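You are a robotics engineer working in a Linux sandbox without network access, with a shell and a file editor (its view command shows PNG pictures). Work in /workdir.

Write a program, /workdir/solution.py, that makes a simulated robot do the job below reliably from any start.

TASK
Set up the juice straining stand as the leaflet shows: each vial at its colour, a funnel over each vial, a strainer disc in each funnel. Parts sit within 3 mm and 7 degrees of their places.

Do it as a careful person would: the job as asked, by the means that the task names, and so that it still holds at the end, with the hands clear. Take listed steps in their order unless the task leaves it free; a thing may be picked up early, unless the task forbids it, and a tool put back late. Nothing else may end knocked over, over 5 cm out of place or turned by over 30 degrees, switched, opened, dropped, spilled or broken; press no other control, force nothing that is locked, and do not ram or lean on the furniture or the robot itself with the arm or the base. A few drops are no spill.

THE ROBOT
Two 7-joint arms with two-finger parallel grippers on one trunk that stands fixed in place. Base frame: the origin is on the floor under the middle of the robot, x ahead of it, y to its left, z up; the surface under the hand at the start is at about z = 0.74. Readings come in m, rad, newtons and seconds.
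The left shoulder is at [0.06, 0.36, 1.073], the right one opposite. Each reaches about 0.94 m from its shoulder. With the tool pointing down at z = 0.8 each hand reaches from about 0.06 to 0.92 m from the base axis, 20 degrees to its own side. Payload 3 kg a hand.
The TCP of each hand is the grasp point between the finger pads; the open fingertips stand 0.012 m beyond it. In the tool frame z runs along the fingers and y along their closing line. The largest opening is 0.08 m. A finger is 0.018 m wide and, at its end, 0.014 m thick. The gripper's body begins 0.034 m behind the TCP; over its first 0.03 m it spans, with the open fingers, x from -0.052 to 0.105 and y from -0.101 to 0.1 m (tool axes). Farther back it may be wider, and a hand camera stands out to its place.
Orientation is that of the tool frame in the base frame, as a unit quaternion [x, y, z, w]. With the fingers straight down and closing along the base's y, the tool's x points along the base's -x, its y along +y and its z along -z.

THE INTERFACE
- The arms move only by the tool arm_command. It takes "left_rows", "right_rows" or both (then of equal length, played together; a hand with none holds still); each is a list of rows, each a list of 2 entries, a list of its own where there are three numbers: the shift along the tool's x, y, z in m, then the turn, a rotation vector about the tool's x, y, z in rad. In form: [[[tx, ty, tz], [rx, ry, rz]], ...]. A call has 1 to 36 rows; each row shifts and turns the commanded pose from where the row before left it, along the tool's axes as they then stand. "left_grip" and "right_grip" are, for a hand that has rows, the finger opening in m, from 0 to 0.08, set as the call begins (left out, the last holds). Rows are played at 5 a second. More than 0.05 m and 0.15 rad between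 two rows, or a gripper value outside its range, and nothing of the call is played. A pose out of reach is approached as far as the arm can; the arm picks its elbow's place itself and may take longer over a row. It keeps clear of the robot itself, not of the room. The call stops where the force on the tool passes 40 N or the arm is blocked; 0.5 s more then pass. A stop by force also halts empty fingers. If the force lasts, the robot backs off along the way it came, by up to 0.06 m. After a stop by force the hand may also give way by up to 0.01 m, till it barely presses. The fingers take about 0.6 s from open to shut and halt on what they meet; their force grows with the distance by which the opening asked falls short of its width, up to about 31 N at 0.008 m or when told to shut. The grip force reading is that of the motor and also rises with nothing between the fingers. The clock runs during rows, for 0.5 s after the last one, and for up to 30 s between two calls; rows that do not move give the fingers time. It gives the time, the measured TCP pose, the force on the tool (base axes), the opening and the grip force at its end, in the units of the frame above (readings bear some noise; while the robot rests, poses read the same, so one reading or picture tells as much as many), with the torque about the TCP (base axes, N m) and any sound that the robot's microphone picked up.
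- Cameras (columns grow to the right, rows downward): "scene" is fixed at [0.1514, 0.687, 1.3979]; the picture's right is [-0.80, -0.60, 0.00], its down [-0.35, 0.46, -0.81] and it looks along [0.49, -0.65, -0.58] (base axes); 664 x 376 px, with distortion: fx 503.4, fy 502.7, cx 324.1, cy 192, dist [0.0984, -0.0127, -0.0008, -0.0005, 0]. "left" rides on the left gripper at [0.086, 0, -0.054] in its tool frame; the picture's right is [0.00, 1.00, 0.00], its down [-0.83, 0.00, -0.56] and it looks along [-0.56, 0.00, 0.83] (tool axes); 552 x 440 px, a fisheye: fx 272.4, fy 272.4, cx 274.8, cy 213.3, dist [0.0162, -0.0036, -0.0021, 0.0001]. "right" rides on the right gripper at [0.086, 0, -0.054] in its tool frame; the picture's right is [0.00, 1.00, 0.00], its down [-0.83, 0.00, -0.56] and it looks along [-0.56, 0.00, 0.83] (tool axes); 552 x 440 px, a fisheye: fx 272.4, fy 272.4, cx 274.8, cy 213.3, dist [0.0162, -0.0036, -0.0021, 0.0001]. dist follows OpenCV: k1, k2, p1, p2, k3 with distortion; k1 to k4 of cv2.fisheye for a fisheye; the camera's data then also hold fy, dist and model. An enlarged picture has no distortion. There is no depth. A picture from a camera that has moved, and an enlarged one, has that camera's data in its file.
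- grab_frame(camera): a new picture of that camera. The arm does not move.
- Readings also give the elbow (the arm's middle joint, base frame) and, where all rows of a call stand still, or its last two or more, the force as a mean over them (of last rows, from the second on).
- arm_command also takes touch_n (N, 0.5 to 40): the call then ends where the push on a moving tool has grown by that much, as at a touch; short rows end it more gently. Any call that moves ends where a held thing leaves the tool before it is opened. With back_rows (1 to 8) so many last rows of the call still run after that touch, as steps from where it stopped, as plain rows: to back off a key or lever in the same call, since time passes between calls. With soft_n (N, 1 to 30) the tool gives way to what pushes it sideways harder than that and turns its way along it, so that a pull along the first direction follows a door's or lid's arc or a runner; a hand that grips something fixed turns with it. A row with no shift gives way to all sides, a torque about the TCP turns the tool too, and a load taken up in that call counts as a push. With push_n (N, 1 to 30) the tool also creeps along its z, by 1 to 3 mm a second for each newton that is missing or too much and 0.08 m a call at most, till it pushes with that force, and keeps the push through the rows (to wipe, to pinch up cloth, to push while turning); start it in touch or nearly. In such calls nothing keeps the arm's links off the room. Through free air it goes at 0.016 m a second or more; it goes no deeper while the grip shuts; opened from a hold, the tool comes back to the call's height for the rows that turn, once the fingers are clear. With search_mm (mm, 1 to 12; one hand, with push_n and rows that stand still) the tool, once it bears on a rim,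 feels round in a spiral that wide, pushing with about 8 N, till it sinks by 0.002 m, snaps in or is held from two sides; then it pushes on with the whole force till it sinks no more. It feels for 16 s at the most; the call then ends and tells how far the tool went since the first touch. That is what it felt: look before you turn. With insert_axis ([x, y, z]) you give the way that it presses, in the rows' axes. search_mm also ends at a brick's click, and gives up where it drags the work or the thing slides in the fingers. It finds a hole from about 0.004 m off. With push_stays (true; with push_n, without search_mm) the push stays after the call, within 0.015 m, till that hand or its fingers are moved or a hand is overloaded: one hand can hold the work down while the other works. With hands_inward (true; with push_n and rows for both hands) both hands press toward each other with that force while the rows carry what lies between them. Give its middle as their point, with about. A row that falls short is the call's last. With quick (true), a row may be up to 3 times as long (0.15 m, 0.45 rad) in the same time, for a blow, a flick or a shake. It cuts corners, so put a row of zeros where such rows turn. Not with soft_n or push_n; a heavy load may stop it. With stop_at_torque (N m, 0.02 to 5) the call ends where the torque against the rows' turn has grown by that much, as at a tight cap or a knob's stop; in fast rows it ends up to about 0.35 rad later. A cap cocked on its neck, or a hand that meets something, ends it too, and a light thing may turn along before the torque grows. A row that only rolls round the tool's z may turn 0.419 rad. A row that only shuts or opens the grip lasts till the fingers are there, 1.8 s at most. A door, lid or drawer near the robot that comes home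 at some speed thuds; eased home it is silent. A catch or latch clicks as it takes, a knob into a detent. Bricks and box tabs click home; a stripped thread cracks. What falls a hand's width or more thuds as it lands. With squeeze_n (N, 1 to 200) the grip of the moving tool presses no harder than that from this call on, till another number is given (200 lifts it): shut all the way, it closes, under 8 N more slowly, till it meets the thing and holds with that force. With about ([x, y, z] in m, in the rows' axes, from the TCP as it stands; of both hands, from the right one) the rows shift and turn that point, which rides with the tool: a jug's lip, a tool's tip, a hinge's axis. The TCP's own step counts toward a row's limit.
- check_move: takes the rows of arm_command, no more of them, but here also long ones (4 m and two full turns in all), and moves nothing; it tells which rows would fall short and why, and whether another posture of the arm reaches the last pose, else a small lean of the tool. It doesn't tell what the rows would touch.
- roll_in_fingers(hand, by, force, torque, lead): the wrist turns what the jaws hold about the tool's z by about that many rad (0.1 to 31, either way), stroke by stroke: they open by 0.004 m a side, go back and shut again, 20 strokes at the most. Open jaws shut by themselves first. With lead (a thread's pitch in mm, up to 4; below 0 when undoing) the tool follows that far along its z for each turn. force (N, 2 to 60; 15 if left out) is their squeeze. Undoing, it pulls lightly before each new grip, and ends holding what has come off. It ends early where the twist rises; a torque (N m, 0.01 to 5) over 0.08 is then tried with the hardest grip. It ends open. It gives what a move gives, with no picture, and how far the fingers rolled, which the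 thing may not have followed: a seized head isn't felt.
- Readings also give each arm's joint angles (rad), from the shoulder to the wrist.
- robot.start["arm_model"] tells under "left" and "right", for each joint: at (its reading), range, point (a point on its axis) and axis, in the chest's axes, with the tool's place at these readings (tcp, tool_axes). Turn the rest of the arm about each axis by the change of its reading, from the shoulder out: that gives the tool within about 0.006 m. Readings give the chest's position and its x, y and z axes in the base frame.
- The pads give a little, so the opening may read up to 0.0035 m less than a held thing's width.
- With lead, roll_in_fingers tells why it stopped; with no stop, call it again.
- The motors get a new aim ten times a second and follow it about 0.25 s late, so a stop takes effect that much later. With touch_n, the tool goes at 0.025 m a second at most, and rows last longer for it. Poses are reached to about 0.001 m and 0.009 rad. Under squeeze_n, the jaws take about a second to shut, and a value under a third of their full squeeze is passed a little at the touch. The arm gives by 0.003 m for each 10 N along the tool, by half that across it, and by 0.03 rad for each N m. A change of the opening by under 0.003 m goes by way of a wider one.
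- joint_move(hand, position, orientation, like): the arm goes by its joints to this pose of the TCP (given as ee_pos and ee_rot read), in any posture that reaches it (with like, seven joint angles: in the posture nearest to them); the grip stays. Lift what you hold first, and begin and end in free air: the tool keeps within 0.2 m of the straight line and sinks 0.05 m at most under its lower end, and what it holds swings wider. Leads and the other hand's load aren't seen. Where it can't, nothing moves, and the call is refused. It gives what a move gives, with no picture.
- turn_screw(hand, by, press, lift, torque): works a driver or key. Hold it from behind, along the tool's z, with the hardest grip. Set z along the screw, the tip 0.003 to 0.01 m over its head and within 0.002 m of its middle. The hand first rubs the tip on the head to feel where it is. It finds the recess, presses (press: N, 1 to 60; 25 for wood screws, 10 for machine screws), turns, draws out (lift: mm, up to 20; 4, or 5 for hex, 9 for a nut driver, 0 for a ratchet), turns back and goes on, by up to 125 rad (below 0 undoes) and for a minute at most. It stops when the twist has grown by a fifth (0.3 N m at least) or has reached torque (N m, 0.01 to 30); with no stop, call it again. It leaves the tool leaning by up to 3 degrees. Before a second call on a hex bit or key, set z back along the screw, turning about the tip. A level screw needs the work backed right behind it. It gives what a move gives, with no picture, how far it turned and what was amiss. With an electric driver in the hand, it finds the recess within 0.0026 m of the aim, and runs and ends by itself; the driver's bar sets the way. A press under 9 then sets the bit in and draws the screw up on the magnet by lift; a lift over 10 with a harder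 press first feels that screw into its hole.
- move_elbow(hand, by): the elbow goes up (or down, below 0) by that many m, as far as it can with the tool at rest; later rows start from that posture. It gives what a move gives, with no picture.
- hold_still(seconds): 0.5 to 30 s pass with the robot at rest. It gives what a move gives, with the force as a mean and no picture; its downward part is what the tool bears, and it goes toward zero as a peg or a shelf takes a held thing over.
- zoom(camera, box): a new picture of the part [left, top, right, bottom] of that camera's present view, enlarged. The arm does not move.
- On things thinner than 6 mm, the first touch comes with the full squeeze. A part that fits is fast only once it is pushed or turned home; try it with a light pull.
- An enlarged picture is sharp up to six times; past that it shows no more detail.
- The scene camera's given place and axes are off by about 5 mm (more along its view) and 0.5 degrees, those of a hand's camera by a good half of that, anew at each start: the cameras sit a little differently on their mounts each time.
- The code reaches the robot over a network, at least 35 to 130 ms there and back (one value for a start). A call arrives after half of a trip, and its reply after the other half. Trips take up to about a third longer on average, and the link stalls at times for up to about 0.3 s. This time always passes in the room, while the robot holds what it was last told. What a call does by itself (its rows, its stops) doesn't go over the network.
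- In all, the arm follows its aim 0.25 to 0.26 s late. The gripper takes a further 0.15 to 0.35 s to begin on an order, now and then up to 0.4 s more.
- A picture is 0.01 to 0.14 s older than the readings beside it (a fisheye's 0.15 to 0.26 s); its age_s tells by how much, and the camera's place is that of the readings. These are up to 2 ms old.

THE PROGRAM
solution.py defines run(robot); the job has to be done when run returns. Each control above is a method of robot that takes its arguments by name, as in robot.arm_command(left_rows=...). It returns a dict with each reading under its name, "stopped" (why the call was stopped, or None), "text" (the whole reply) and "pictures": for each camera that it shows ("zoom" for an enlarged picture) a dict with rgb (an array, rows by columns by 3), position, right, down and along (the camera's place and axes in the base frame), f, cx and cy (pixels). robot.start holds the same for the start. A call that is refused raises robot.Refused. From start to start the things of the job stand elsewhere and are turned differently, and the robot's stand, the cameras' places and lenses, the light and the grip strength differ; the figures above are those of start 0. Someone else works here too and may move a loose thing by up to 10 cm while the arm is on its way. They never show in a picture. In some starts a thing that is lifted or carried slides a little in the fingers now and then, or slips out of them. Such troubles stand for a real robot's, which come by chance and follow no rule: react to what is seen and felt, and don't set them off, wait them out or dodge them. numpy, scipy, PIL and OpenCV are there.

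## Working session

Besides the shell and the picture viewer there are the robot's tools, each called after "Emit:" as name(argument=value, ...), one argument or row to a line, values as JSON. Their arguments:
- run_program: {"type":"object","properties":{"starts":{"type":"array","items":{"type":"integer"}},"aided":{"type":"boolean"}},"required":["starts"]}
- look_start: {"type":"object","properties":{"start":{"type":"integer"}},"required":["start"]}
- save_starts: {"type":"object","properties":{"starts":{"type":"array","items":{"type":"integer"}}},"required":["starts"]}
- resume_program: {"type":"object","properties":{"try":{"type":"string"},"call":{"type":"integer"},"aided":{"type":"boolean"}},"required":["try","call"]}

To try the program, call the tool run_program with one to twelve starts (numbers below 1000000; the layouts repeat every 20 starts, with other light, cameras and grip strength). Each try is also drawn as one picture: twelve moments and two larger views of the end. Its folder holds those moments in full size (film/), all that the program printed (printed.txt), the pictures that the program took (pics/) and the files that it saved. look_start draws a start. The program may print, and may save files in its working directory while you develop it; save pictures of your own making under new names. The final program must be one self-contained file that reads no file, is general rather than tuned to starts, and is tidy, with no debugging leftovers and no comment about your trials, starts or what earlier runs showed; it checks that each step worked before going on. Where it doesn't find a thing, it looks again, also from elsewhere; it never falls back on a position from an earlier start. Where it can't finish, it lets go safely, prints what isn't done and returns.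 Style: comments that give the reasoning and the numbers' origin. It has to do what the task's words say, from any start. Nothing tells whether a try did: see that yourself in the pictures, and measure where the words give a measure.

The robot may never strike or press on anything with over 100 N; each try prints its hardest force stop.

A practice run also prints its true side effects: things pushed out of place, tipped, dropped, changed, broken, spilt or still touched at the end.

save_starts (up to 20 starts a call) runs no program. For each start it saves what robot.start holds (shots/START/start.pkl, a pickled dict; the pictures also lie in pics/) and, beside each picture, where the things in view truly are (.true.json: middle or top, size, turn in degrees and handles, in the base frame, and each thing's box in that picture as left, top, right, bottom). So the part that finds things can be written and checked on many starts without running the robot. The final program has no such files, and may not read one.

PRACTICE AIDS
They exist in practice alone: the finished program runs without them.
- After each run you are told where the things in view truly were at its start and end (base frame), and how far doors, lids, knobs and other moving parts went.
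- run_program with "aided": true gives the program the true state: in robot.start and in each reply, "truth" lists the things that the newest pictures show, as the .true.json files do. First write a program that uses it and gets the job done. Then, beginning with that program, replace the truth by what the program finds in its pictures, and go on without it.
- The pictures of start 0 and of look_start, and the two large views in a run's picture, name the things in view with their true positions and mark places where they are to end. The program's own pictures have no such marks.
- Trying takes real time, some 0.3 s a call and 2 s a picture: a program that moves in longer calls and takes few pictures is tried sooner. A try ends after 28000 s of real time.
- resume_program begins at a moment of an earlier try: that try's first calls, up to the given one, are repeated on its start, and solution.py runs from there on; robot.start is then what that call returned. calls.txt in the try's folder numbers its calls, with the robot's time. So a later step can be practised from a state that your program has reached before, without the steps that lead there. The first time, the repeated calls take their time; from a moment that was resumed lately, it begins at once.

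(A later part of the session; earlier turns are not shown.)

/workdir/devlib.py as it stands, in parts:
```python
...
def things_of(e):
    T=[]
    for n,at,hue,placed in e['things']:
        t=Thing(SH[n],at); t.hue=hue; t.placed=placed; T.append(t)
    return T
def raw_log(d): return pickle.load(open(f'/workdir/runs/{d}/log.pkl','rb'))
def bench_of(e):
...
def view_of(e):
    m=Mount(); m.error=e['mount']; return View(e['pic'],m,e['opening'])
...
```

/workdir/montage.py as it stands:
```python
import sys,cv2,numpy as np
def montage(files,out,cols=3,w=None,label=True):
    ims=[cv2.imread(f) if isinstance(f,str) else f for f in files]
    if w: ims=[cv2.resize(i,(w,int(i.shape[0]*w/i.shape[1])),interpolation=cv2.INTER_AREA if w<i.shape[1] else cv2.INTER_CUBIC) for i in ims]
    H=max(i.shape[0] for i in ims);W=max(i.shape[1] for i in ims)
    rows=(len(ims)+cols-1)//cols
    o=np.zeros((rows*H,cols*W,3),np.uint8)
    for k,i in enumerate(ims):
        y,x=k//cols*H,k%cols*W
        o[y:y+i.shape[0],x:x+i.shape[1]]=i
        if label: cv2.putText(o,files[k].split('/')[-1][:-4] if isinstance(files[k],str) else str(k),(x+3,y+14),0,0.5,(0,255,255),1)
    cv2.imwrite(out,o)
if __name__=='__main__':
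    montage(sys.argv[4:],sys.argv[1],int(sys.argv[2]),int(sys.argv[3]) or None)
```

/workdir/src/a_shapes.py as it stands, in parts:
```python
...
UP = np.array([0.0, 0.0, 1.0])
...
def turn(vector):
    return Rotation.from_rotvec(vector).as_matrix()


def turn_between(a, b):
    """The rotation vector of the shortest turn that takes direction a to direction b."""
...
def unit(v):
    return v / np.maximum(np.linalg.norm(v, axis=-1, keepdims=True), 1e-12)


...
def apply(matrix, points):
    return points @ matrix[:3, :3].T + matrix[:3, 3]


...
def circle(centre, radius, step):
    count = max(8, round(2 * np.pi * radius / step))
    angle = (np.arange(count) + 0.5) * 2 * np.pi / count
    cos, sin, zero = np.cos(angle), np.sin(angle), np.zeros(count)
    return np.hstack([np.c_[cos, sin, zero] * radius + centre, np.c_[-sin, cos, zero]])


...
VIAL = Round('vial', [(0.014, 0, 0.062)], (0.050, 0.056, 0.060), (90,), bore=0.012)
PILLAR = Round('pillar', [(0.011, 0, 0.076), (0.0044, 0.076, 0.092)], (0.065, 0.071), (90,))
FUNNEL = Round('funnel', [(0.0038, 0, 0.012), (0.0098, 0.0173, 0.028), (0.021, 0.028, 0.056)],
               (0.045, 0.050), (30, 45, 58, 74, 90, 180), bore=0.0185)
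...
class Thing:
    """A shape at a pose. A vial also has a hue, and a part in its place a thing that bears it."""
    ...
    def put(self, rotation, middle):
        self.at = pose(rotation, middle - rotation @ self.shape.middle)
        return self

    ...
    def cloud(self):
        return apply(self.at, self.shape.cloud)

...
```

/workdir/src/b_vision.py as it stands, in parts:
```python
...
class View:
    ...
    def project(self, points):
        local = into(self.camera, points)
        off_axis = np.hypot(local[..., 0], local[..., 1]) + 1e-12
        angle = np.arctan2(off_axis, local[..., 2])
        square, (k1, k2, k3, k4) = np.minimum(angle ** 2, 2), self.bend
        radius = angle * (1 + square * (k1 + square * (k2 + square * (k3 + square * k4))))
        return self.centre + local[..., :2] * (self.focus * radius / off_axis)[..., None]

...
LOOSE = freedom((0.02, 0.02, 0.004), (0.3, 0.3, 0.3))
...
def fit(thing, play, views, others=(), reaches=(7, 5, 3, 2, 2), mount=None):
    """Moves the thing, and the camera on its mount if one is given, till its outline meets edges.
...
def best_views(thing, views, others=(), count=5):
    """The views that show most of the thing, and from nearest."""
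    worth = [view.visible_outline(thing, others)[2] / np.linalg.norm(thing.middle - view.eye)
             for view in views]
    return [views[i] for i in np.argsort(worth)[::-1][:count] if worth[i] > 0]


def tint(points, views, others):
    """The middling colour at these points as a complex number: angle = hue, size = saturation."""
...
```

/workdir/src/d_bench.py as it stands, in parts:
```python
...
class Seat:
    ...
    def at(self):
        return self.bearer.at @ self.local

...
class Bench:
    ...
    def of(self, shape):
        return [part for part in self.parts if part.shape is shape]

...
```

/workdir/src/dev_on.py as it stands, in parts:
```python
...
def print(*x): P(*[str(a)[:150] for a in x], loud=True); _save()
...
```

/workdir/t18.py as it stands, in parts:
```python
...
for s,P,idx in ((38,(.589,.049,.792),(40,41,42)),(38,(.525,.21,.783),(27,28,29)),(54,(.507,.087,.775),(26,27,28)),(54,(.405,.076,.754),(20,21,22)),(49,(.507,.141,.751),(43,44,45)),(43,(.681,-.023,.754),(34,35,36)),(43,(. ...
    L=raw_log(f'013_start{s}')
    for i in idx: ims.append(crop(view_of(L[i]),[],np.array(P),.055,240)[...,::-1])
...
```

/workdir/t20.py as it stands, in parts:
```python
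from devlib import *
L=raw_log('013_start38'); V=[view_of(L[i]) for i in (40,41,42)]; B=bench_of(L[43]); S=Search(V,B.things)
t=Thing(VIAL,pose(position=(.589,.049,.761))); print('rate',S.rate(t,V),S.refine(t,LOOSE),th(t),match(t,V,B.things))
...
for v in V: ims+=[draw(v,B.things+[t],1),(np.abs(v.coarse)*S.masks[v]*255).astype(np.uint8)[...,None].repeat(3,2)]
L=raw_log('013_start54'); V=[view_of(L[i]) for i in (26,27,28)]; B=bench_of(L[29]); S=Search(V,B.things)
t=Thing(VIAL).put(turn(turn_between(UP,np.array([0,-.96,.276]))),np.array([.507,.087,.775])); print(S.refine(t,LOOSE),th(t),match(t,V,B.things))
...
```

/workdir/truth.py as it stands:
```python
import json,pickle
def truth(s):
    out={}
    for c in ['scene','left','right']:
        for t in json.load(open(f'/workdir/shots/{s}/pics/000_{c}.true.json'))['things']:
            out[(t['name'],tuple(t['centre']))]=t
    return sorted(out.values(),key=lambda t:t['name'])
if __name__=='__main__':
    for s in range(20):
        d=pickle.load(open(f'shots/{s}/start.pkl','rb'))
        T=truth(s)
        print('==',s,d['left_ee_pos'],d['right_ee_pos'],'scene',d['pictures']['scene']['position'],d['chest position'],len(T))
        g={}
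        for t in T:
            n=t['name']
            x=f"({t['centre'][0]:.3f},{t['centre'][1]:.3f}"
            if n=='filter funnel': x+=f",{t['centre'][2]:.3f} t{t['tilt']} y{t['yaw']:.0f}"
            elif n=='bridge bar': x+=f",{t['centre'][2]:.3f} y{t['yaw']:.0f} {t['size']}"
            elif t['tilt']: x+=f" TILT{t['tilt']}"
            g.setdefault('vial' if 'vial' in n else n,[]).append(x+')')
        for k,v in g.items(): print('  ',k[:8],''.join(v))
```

View /workdir/view/a.png

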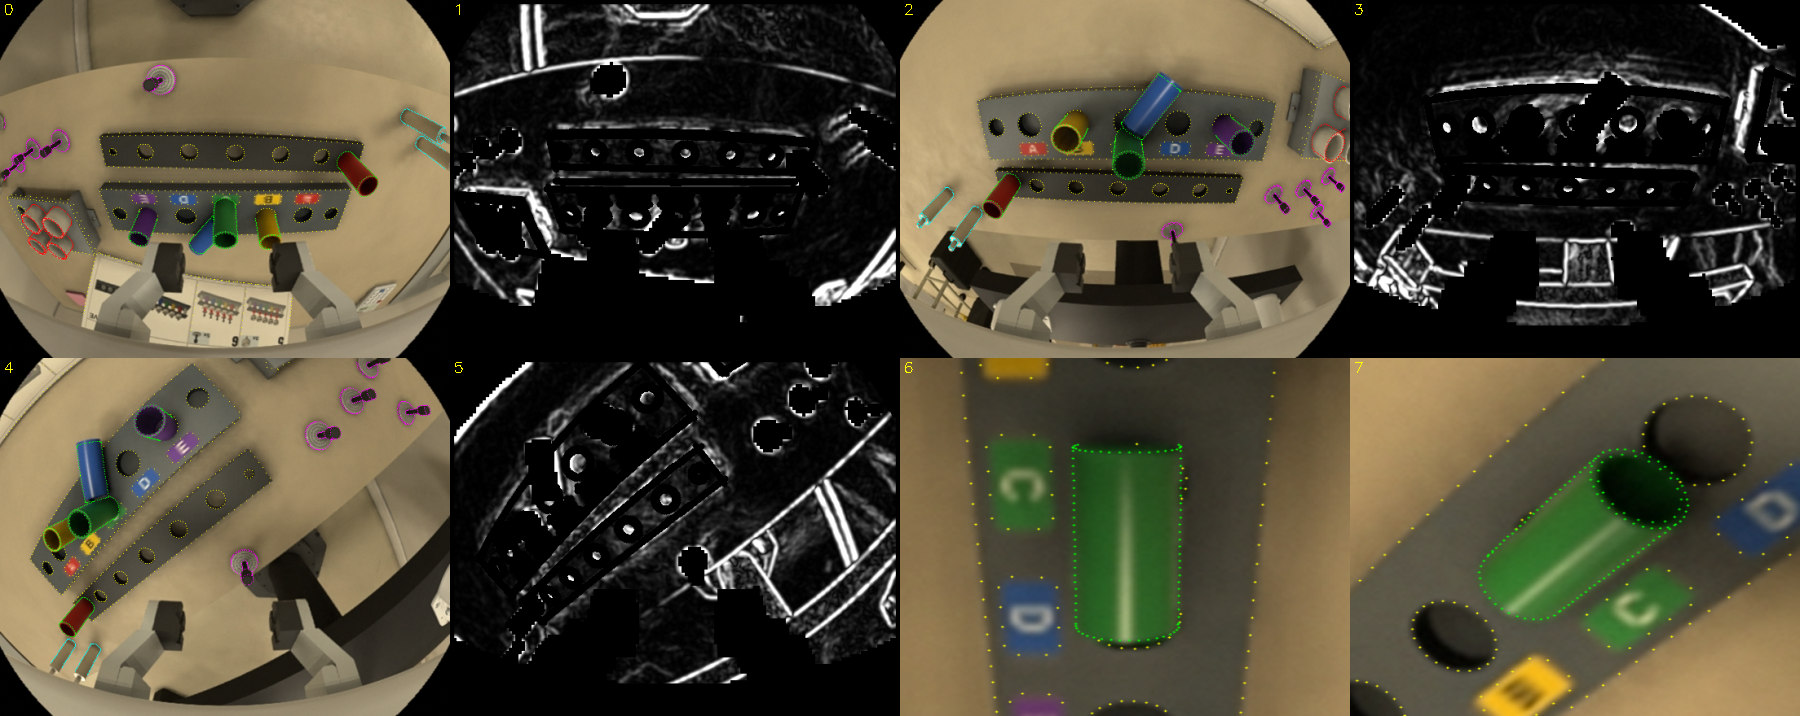

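```bash
cd /workdir; export OMP_NUM_THREADS=1 OPENBLAS_NUM_THREADS=1; cat > cases.py <<'E'
from devlib import *
CASES=[('013_start38',13,VIAL,(.627,.03,.775)),('013_start38',24,VIAL,(.525,.21,.783)),('013_start38',40,VIAL,(.589,.049,.792)),
('013_start41',22,VIAL,(.519,.106,.754)),('013_start41',33,VIAL,(.457,.242,.754)),('013_start42',40,PILLAR,(.467,.107,.761)),
('013_start43',16,VIAL,(.618,.031,.792)),('013_start43',31,VIAL,(.681,-.023,.754)),('013_start43',46,VIAL,(.613,.138,.775)),
('013_start46',40,PILLAR,(.502,.069,.786)),('013_start46',63,FUNNEL,(.608,-.149,.757)),('013_start49',40,PILLAR,(.506,.142,.751)),
('013_start54',13,VIAL,(.524,.22,.792)),('013_start54',20,VIAL,(.507,.087,.775)),('013_start54',48,VIAL,(.633,.314,.754))]
E
cat > t21.py <<'E'
from cases import *
# brightness of vial ends, and saturation
for d,i,sh,P in CASES:
    if sh is not VIAL: continue
    L=raw_log(d); idx=range(i+3,i+6) if (d,i) not in (('013_start38',40),('013_start54',20)) else range(40,43) if i==40 else range(26,29)
    V=[view_of(L[k]) for k in idx]; B=bench_of(L[i+3]); t=None
    for e in L[i+6:i+8]:
        for x in things_of(e):
            if x.shape is VIAL and np.linalg.norm(x.middle-P)<.006: t=x
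    if t is None:
        t=Thing(VIAL).put(turn(turn_between(UP,np.array([0,-.96,.276]) if i==20 else UP)),np.array(P)); fit(t,LOOSE,V,B.things)
    o=''
    for z,n in ((.062,t.axis),(0,-t.axis)):
        r=[]
        for v in V:
            face=apply(t.at,np.vstack([circle(z*UP,rr,.002)[:,:3] for rr in (.003,.006,.009)])); c=unit(v.eye-face.mean(0))@n
            if c>.25:
                rim=apply(t.at,np.linspace(.016,.046,12)[:,None]*UP); 
                body=t.cloud[((t.cloud-t.middle-np.outer((t.cloud-t.middle)@t.axis,t.axis))@(v.eye-t.middle)>0)&(np.abs((t.cloud-t.middle)@t.axis)<.02)]
                f=np.median(v.at(v.smooth,v.project(face)).max(1))/np.median(v.at(v.smooth,v.project(body)).max(1)); r.append(f'{f:.2f}@{c:.1f}')
        o+=f' nz {n[2]:.1f} {r}'
    c=tint(apply(t.at,np.linspace(.016,.05,12)[:,None]*UP),V,B.things)
    print(d[-2:],i,o,f'sat {abs(c):.2f} hue {np.degrees(np.angle(c)):.0f}')
for s in (38,41,42,43,46,49,53,54):
    L=raw_log(f'013_start{s}'); V=[view_of(e) for e in L[2:12]]; B=bench_of(L[15])
    print(s,'table',[f'{abs(tint(B.base.middle+np.array([[.08,y,-.021] for y in np.arange(-.1,.1,.01)]),W,B.things)):.2f}' for W in (V[:5],V[5:])],[f'{abs(tint(apply(t.at,np.linspace(.016,.05,12)[:,None]*UP),best_views(t,V,B.things),B.things)):.2f}/{np.degrees(t.hue):.0f}' for t in B.of(VIAL)])
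E
python t21.py
```

```text
38 13  nz -0.0 ['0.21@0.4'] nz 0.0 ['0.75@0.4'] sat 0.26 hue -141
38 24  nz -1.0 [] nz 1.0 ['0.35@0.8', '0.29@0.8', '0.43@0.8'] sat 0.58 hue 7
38 40  nz 1.0 ['0.35@0.7', '0.35@0.9', '0.26@0.8'] nz -1.0 [] sat 0.35 hue 121
41 22  nz 0.0 ['0.19@0.4'] nz -0.0 ['0.66@0.4'] sat 0.19 hue -75
41 33  nz 0.0 ['0.24@0.4'] nz -0.0 ['0.75@0.4'] sat 0.28 hue -141
43 16  nz 1.0 ['0.54@0.8', '0.22@0.8', '0.31@0.8'] nz -1.0 [] sat 0.31 hue -141
43 31  nz 0.0 ['0.39@0.4'] nz -0.0 ['0.22@0.4'] sat 0.18 hue -69
43 46  nz 0.0 ['0.40@0.4'] nz -0.0 ['0.53@0.4'] sat 0.52 hue 5
54 13  nz 1.0 ['0.23@0.8', '0.23@0.8', '0.22@0.8'] nz -1.0 [] sat 0.35 hue 117
54 20  nz 0.3 ['0.20@0.7'] nz -0.3 [] sat 0.29 hue 110
54 48  nz 0.0 ['0.35@0.4'] nz -0.0 ['0.50@0.4'] sat 0.17 hue -58
38 table ['0.13', '0.14'] ['0.00/-60', '0.00/45', '0.00/7', '0.00/109']
41 table ['0.13', '0.12'] ['0.00/43', '0.00/-64', '0.00/-136', '0.00/6', '0.00/107']
42 table ['0.12', '0.12'] ['0.00/-66', '0.00/43', '0.00/-136', '0.00/6', '0.00/108']
43 table ['0.14', '0.15'] ['0.00/-58', '0.00/42', '0.00/-138', '0.00/105', '0.00/6']
46 table ['0.14', '0.14'] ['0.00/42', '0.00/-61', '0.00/113', '0.00/-137', '0.00/7']
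49 table ['0.13', '0.09'] ['0.00/-65', '0.00/44', '0.00/5', '0.00/-137', '0.00/109']
53 table ['0.13', '0.11'] ['0.00/109', '0.00/44', '0.00/6', '0.00/-139', '0.00/-63']
54 table ['0.16', '0.16'] ['0.00/-53', '0.00/43', '0.00/8', '0.00/-139']
```

```bash
cd /workdir && cat build.sh && wc -l src/*.py && cat src/a_shapes.py
```

```text
#!/bin/bash
cd /workdir; cat src/[a-f]_*.py "$@" > solution.py
   330 src/a_shapes.py
   419 src/b_vision.py
   162 src/c_motion.py
   261 src/d_bench.py
    14 src/dev_drop.py
     1 src/dev_off.py
    87 src/dev_on.py
    27 src/dev_survey.py
   241 src/e_plan.py
    54 src/explib.py
   442 src/f_job.py
  2038 total
"""Sets up the juice straining stand in the leaflet's order: vials, pillars, bar, funnels, discs.

The hand cameras find every thing by fitting its known outline to the edges in their pictures.
Each part is then looked at from close by, picked up, measured again in the fingers, lowered
into its seat by touch and checked there. Lengths are in m, angles in rad unless said otherwise.
"""
from copy import copy
from itertools import islice, product

import cv2
import numpy as np
from scipy.linalg import block_diag
from scipy.ndimage import gaussian_filter
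from scipy.spatial.transform import Rotation

UP = np.array([0.0, 0.0, 1.0])
DOWNWARD = np.diag([-1.0, 1.0, -1.0])  # the tool with its fingers straight down
TABLE = 0.74


def turn(vector):
    return Rotation.from_rotvec(vector).as_matrix()


def turn_between(a, b):
    """The rotation vector of the shortest turn that takes direction a to direction b."""
    cross = np.cross(a, b)
    sine = np.linalg.norm(cross)
    if sine < 1e-9:
        return np.zeros(3) if a @ b > 0 else np.pi * unit(np.cross(a, [0.6, 0.8, 0.0]))
    return cross / sine * np.arctan2(sine, a @ b)


def unit(v):
    return v / np.maximum(np.linalg.norm(v, axis=-1, keepdims=True), 1e-12)


def pose(rotation=np.eye(3), position=(0, 0, 0)):
    matrix = np.eye(4)
    matrix[:3, :3], matrix[:3, 3] = rotation, position
    return matrix


def shifted(matrix, offset):
    return pose(matrix[:3, :3], matrix[:3, 3] + offset)


def apply(matrix, points):
    return points @ matrix[:3, :3].T + matrix[:3, 3]


def into(matrix, points):
    return (points - matrix[:3, 3]) @ matrix[:3, :3]


def distance(a, b):
    return np.linalg.norm(a[:3, 3] - b[:3, 3])


def angle_between(a, b):
    return Rotation.from_matrix(a[:3, :3].T @ b[:3, :3]).magnitude()


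def tool_turn(yaw, tilt):
    """Tool orientation, from degrees. A positive tilt lifts the camera's side of the hand."""
    return turn(np.radians(yaw) * UP) @ DOWNWARD @ turn([0, np.radians(tilt), 0])


# ---------------------------------------------------------------------------------------------
# Shapes. An outline is an array of rows [point, tangent].

def circle(centre, radius, step):
    count = max(8, round(2 * np.pi * radius / step))
    angle = (np.arange(count) + 0.5) * 2 * np.pi / count
    cos, sin, zero = np.cos(angle), np.sin(angle), np.zeros(count)
    return np.hstack([np.c_[cos, sin, zero] * radius + centre, np.c_[-sin, cos, zero]])


def line(a, b, step):
    a, b = np.array(a, float), np.array(b, float)
    count = max(1, round(np.linalg.norm(b - a) / step))
    share = (np.arange(count)[:, None] + 0.5) / count
    return np.hstack([a + share * (b - a), np.tile(unit(b - a), (count, 1))])


def rectangle(low, high, z, step):
    corners = [(low[0], low[1], z), (high[0], low[1], z), (high[0], high[1], z),
               (low[0], high[1], z)]
    return np.vstack([line(corners[i - 1], corners[i], step) for i in range(4)])


class Solid:
    """A union of boxes (low corner, high corner) and of cylinders (radius, from, to) about z."""

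    def __init__(self, boxes=(), cylinders=()):
        self.boxes = [(np.array(low, float), np.array(high, float)) for low, high in boxes]
        self.cylinders = list(cylinders)
        boxes = [*boxes, *(((-r, -r, low), (r, r, high)) for r, low, high in cylinders)]
        self.corners = np.array([corner for box in boxes for corner in product(*zip(*box))])
        self.ball = (self.corners.min(0) + self.corners.max(0)) / 2  # a sphere round it all
        self.ball_radius = np.linalg.norm(self.corners - self.ball, axis=1).max()

    def distance(self, points):
        """Signed distance of points in the solid's own frame."""
        best = np.full(points.shape[:-1], np.inf)
        x, y, z = points[..., 0], points[..., 1], points[..., 2]
        gaps = [[np.maximum(low[i] - v, v - high[i]) for i, v in enumerate((x, y, z))]
                for low, high in self.boxes]
        gaps += [[np.hypot(x, y) - radius, np.maximum(bottom - z, z - top)]
                 for radius, bottom, top in self.cylinders]
        for gap in gaps:
            outside = np.sqrt(sum(np.maximum(g, 0) ** 2 for g in gap))
            best = np.minimum(best, outside + np.minimum(np.maximum.reduce(gap), 0))
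        return best

    def hides(self, points, eye, grow):
        """Which points the solid, grown by so much, hides from the eye (all in its own frame)."""
        hidden = np.zeros(len(points), bool)
        aside = np.linalg.norm(np.cross(unit(eye - points), self.ball - eye), axis=1)
        near = aside < self.ball_radius + 2 * abs(grow)
        if near.any():
            hidden[near] = self.blocks(points[near], eye - points[near], grow)
        return hidden

    def blocks(self, points, ray, grow):
        ray = np.where(np.abs(ray) < 1e-9, 1e-9, ray)
        hidden = np.zeros(len(points), bool)
        for low, high in self.boxes:
            a, b = (low - grow - points) / ray, (high + grow - points) / ray
            enter, leave = np.minimum(a, b).max(1), np.maximum(a, b).min(1)
            hidden |= np.maximum(enter, 0) < np.minimum(leave, 1)
        if self.cylinders:
            square = (ray[:, :2] ** 2).sum(1)
            nearest = -(points[:, :2] * ray[:, :2]).sum(1) / square
            miss = ((points[:, :2] + nearest[:, None] * ray[:, :2]) ** 2).sum(1)
        for radius, bottom, top in self.cylinders:
            half = np.sqrt(np.maximum((radius + grow) ** 2 - miss, 0) / square)
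            a = (bottom - grow - points[:, 2]) / ray[:, 2]
            b = (top + grow - points[:, 2]) / ray[:, 2]
            enter = np.maximum(np.minimum(a, b), nearest - half)
            leave = np.minimum(np.maximum(a, b), nearest + half)
            hidden |= np.maximum(enter, 0) < np.minimum(leave, 1)
        return hidden

    def surface(self, step):
        """Points all over the surface, no further apart than step."""
        def span(a, b):
            return np.linspace(a, b, int(np.ceil((b - a) / step)) + 1)

        points = []
        for low, high in self.boxes:
            grid = np.stack(np.meshgrid(*map(span, low, high)), -1).reshape(-1, 3)
            points.append(grid[(np.isclose(grid, low) | np.isclose(grid, high)).any(1)])
        for radius, bottom, top in self.cylinders:
            points += [circle(z * UP, radius, step)[:, :3] for z in span(bottom, top)]
        return np.vstack(points)


class Round(Solid):
    """A turned part. Its frame stands at its foot, with z along its axis.

    grips: heights for the middle of the pads, best first. leans: degrees from upright in which
    it may be found lying. bore: inner radius of an open top.
    """

    def __init__(self, name, cylinders, grips, leans, bore=0.0):
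        super().__init__(cylinders=cylinders)
        self.name, self.leans, self.height = name, leans, cylinders[-1][2]
        self.grips = [(height * UP, 2 * radius) for height in grips
                      for radius, bottom, top in cylinders if bottom < height <= top]
        self.middle = self.height / 2 * UP
        self.cloud = self.surface(0.005)
        self.rings = [circle(z * UP, r, 0.0025) for r, low, high in cylinders for z in (low, high)]
        if bore:
            self.rings.append(circle(self.height * UP, bore, 0.004))
        # 40 rows of the outline as seen from 0.3 m off, every 5 degrees from the axis.
        outlines = [self.outline(self.middle + turn([0, angle, 0]) @ (0.3 * UP))
                    for angle in np.radians(np.arange(0, 181, 5))]
        self.sketches = np.array([rows[np.arange(40) * len(rows) // 40] for rows in outlines])

    def outline(self, eye):
        rows = list(self.rings)
        reach, bearing = np.hypot(eye[0], eye[1]), np.arctan2(eye[1], eye[0])
        for radius, bottom, top in self.cylinders:
            if reach > 1.5 * radius:  # the flanks are where the lines of sight graze
                for side in (-1, 1):
                    angle = bearing + side * np.arccos(radius / reach)
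                    x, y = radius * np.cos(angle), radius * np.sin(angle)
                    rows.append(line((x, y, bottom), (x, y, top), 0.0025))
        rows = np.vstack(rows)
        return rows[~self.hides(rows[:, :3], eye, -0.0003)]

    def sketch(self, middles, axes, eye):
        """The points and tangents of rough outlines, for many poses at once."""
        sight = unit(eye - middles)
        cosine = (sight * axes).sum(1, keepdims=True)
        across = unit(sight - cosine * axes)
        frames = np.stack([across, np.cross(axes, across), axes], 1)
        rows = self.sketches[np.rint(np.degrees(np.arccos(cosine[:, 0])) / 5).astype(int)]
        return middles[:, None] + (rows[..., :3] - self.middle) @ frames, rows[..., 3:] @ frames


class Plate(Solid):
    """A flat thing. Its frame lies in its top face, with y along its length."""

    def __init__(self, name, low, high, thickness, marks, depth=None):
        super().__init__(boxes=[((*low, -(depth or thickness)), (*high, 0))])
        self.name, self.thickness, self.leans = name, thickness, ()
        # Held across its width near the middle, with the fingertips just above its underside.
        self.grips = [(np.array([0, y, 0.0105 - thickness]), high[0] - low[0])
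                      for y in (0, 0.015, -0.015)]
        self.middle = np.zeros(3)
        self.cloud = self.surface(0.008)
        self.face = np.vstack([rectangle(low, high, 0, 0.008)] + marks)
        self.rows = np.vstack([self.face, rectangle(low, high, -thickness, 0.016)])

    def outline(self, eye):
        return self.rows[~self.hides(self.rows[:, :3], eye, -0.0003)]


# All sizes were measured in enlarged pictures of the things, to about 0.2 mm.
VIAL = Round('vial', [(0.014, 0, 0.062)], (0.050, 0.056, 0.060), (90,), bore=0.012)
PILLAR = Round('pillar', [(0.011, 0, 0.076), (0.0044, 0.076, 0.092)], (0.065, 0.071), (90,))
FUNNEL = Round('funnel', [(0.0038, 0, 0.012), (0.0098, 0.0173, 0.028), (0.021, 0.028, 0.056)],
               (0.045, 0.050), (30, 45, 58, 74, 90, 180), bore=0.0185)
DISC = Round('disc', [(0.017, 0, 0.003), (0.0034, 0.003, 0.029), (0.0064, 0.031, 0.045)],
             (0.039, 0.042), (104,))

VIAL_HOLES = 0.056 * np.arange(2, -3, -1)  # along the base and the bar, from the robot's left
PILLAR_HOLES = (0.158, -0.158)
HOLE_DEPTH = 0.013  # of all holes in the base
SHOULDER = 0.076  # the height on a pillar at which the bar rests
CUP = 0.028  # the height on a funnel at which it rests on the bar
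CUP_FLOOR = 0.0315  # the height in a funnel at which a disc rests
LABEL_X = -0.0305  # the coloured labels are 17 x 36 mm and lie in front of their holes

BASE = Plate('base', (-0.044, -0.18), (0.036, 0.18), 0.021,
             [circle((0, y, 0), 0.0146, 0.004) for y in VIAL_HOLES]
             + [circle((0, y, 0), 0.0114, 0.004) for y in PILLAR_HOLES]
             + [rectangle((LABEL_X - 0.0085, y - 0.018), (LABEL_X + 0.0085, y + 0.018), 0, 0.008)
                for y in VIAL_HOLES])
LABELS = Solid([((LABEL_X - 0.0085, y - 0.018, 0), (LABEL_X + 0.0085, y + 0.018, 0))
                for y in VIAL_HOLES])
BAR = Plate('bar', (-0.022, -0.174), (0.022, 0.174), 0.012,
            [circle((0, y, 0), 0.0107, 0.003) for y in VIAL_HOLES]
            + [circle((0, y, 0), 0.0048, 0.003) for y in PILLAR_HOLES])
RACK_HOLES = [(0, -0.056, 0), (0, 0, 0), (0, 0.056, 0), (0.06, -0.028, 0), (0.06, 0.028, 0)]
RACK_TOP = 0.038
RACK = Plate('rack', (-0.029, -0.086), (0.089, 0.086), 0.008,
             [circle(hole, 0.0115, 0.005) for hole in RACK_HOLES], depth=RACK_TOP)
# The leaflet is an A3 board with a printed grid. Its x runs up the board from the lower edge.
LEAFLET = Plate('leaflet', (0, -0.213), (0.305, 0.213), 0.004,
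                [line((0.01, y, 0), (0.276, y, 0), 0.016) for y in (-0.102, 0, 0.102)]
                + [line((0.143, -0.2, 0), (0.143, 0.2, 0), 0.016)])
LEAFLET_LEAN = turn([0, -np.radians(60), 0])


def hand_solid(opening, whole=True):
    """The gripper in the tool frame: the data sheet's extents, filled in from side views.

    If not whole, it is only what the hand's own camera can have in its picture.
    """
    boxes = [((-0.025, -0.102, -0.100), (0.025, 0.102, -0.034))]  # body
    if whole:
        boxes += [((-0.054, -0.018, -0.080), (-0.025, 0.018, -0.038)),  # box on the body
                  ((0.070, -0.020, -0.083), (0.108, 0.020, -0.038)),  # camera
                  ((0.025, -0.009, -0.098), (0.075, 0.009, -0.060)),  # camera stalk
                  ((-0.060, -0.110, -0.160), (0.060, 0.110, -0.100))]  # flange, handle and cable
    for inner, outer, top, tip, half in ((0, 0.0145, -0.0065, 0.012, 0.009),  # pad
                                         (0.009, 0.021, -0.015, -0.0065, 0.010),
                                         (0.012, 0.027, -0.034, -0.015, 0.0105)):
        near, far = opening / 2 + inner, opening / 2 + outer
        boxes += [((-half, near, top), (half, far, tip)), ((-half, -far, top), (half, -near, tip))]
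    return Solid(boxes)


PAD_MIDDLE = 0.003  # beyond the TCP


class Thing:
    """A shape at a pose. A vial also has a hue, and a part in its place a thing that bears it."""

    def __init__(self, shape, at=None):
        self.shape, self.at = shape, at
        self.hue = self.bearer = None
        self.vetted = False  # whether it is known to stay within reach as the stand grows

    def put(self, rotation, middle):
        self.at = pose(rotation, middle - rotation @ self.shape.middle)
        return self

    @property
    def axis(self):
        return self.at[:3, 2]

    @property
    def middle(self):
        return apply(self.at, self.shape.middle)

    @property
    def cloud(self):
        return apply(self.at, self.shape.cloud)

    @property
    def lean(self):
        return np.arccos(np.clip(self.axis[2], -1, 1))

    def distance(self, points):
        return self.shape.distance(into(self.at, points))

    def can_rest(self, others, slack):
        """Whether it touches the table or one of the others, and is mostly outside them."""
        cloud = self.cloud
        height = cloud[:, 2].min() - TABLE
        gaps = np.min([np.ones(len(cloud))] + [other.distance(cloud) for other in others], 0)
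        return height > -slack and min(height, gaps.min()) < slack and np.mean(gaps < -slack) < 0.25

    def settle(self):
        """A part found within 4 mm of the table rests on it, upright if within 5 degrees of that."""
        if self.cloud[:, 2].min() < TABLE + 0.004:
            if self.lean < np.radians(2 if self.shape is BAR else 5):
                self.put(turn(turn_between(self.axis, UP)) @ self.at[:3, :3], self.middle)
            self.at = shifted(self.at, (TABLE - self.cloud[:, 2].min()) * UP)

    def hides(self, points, eye, grow):
        return self.shape.hides(into(self.at, points), into(self.at, eye), grow)

    def outline(self, eye):
        rows = self.shape.outline(into(self.at, eye))
        return apply(self.at, rows[:, :3]), rows[:, 3:] @ self.at[:3, :3].T
```

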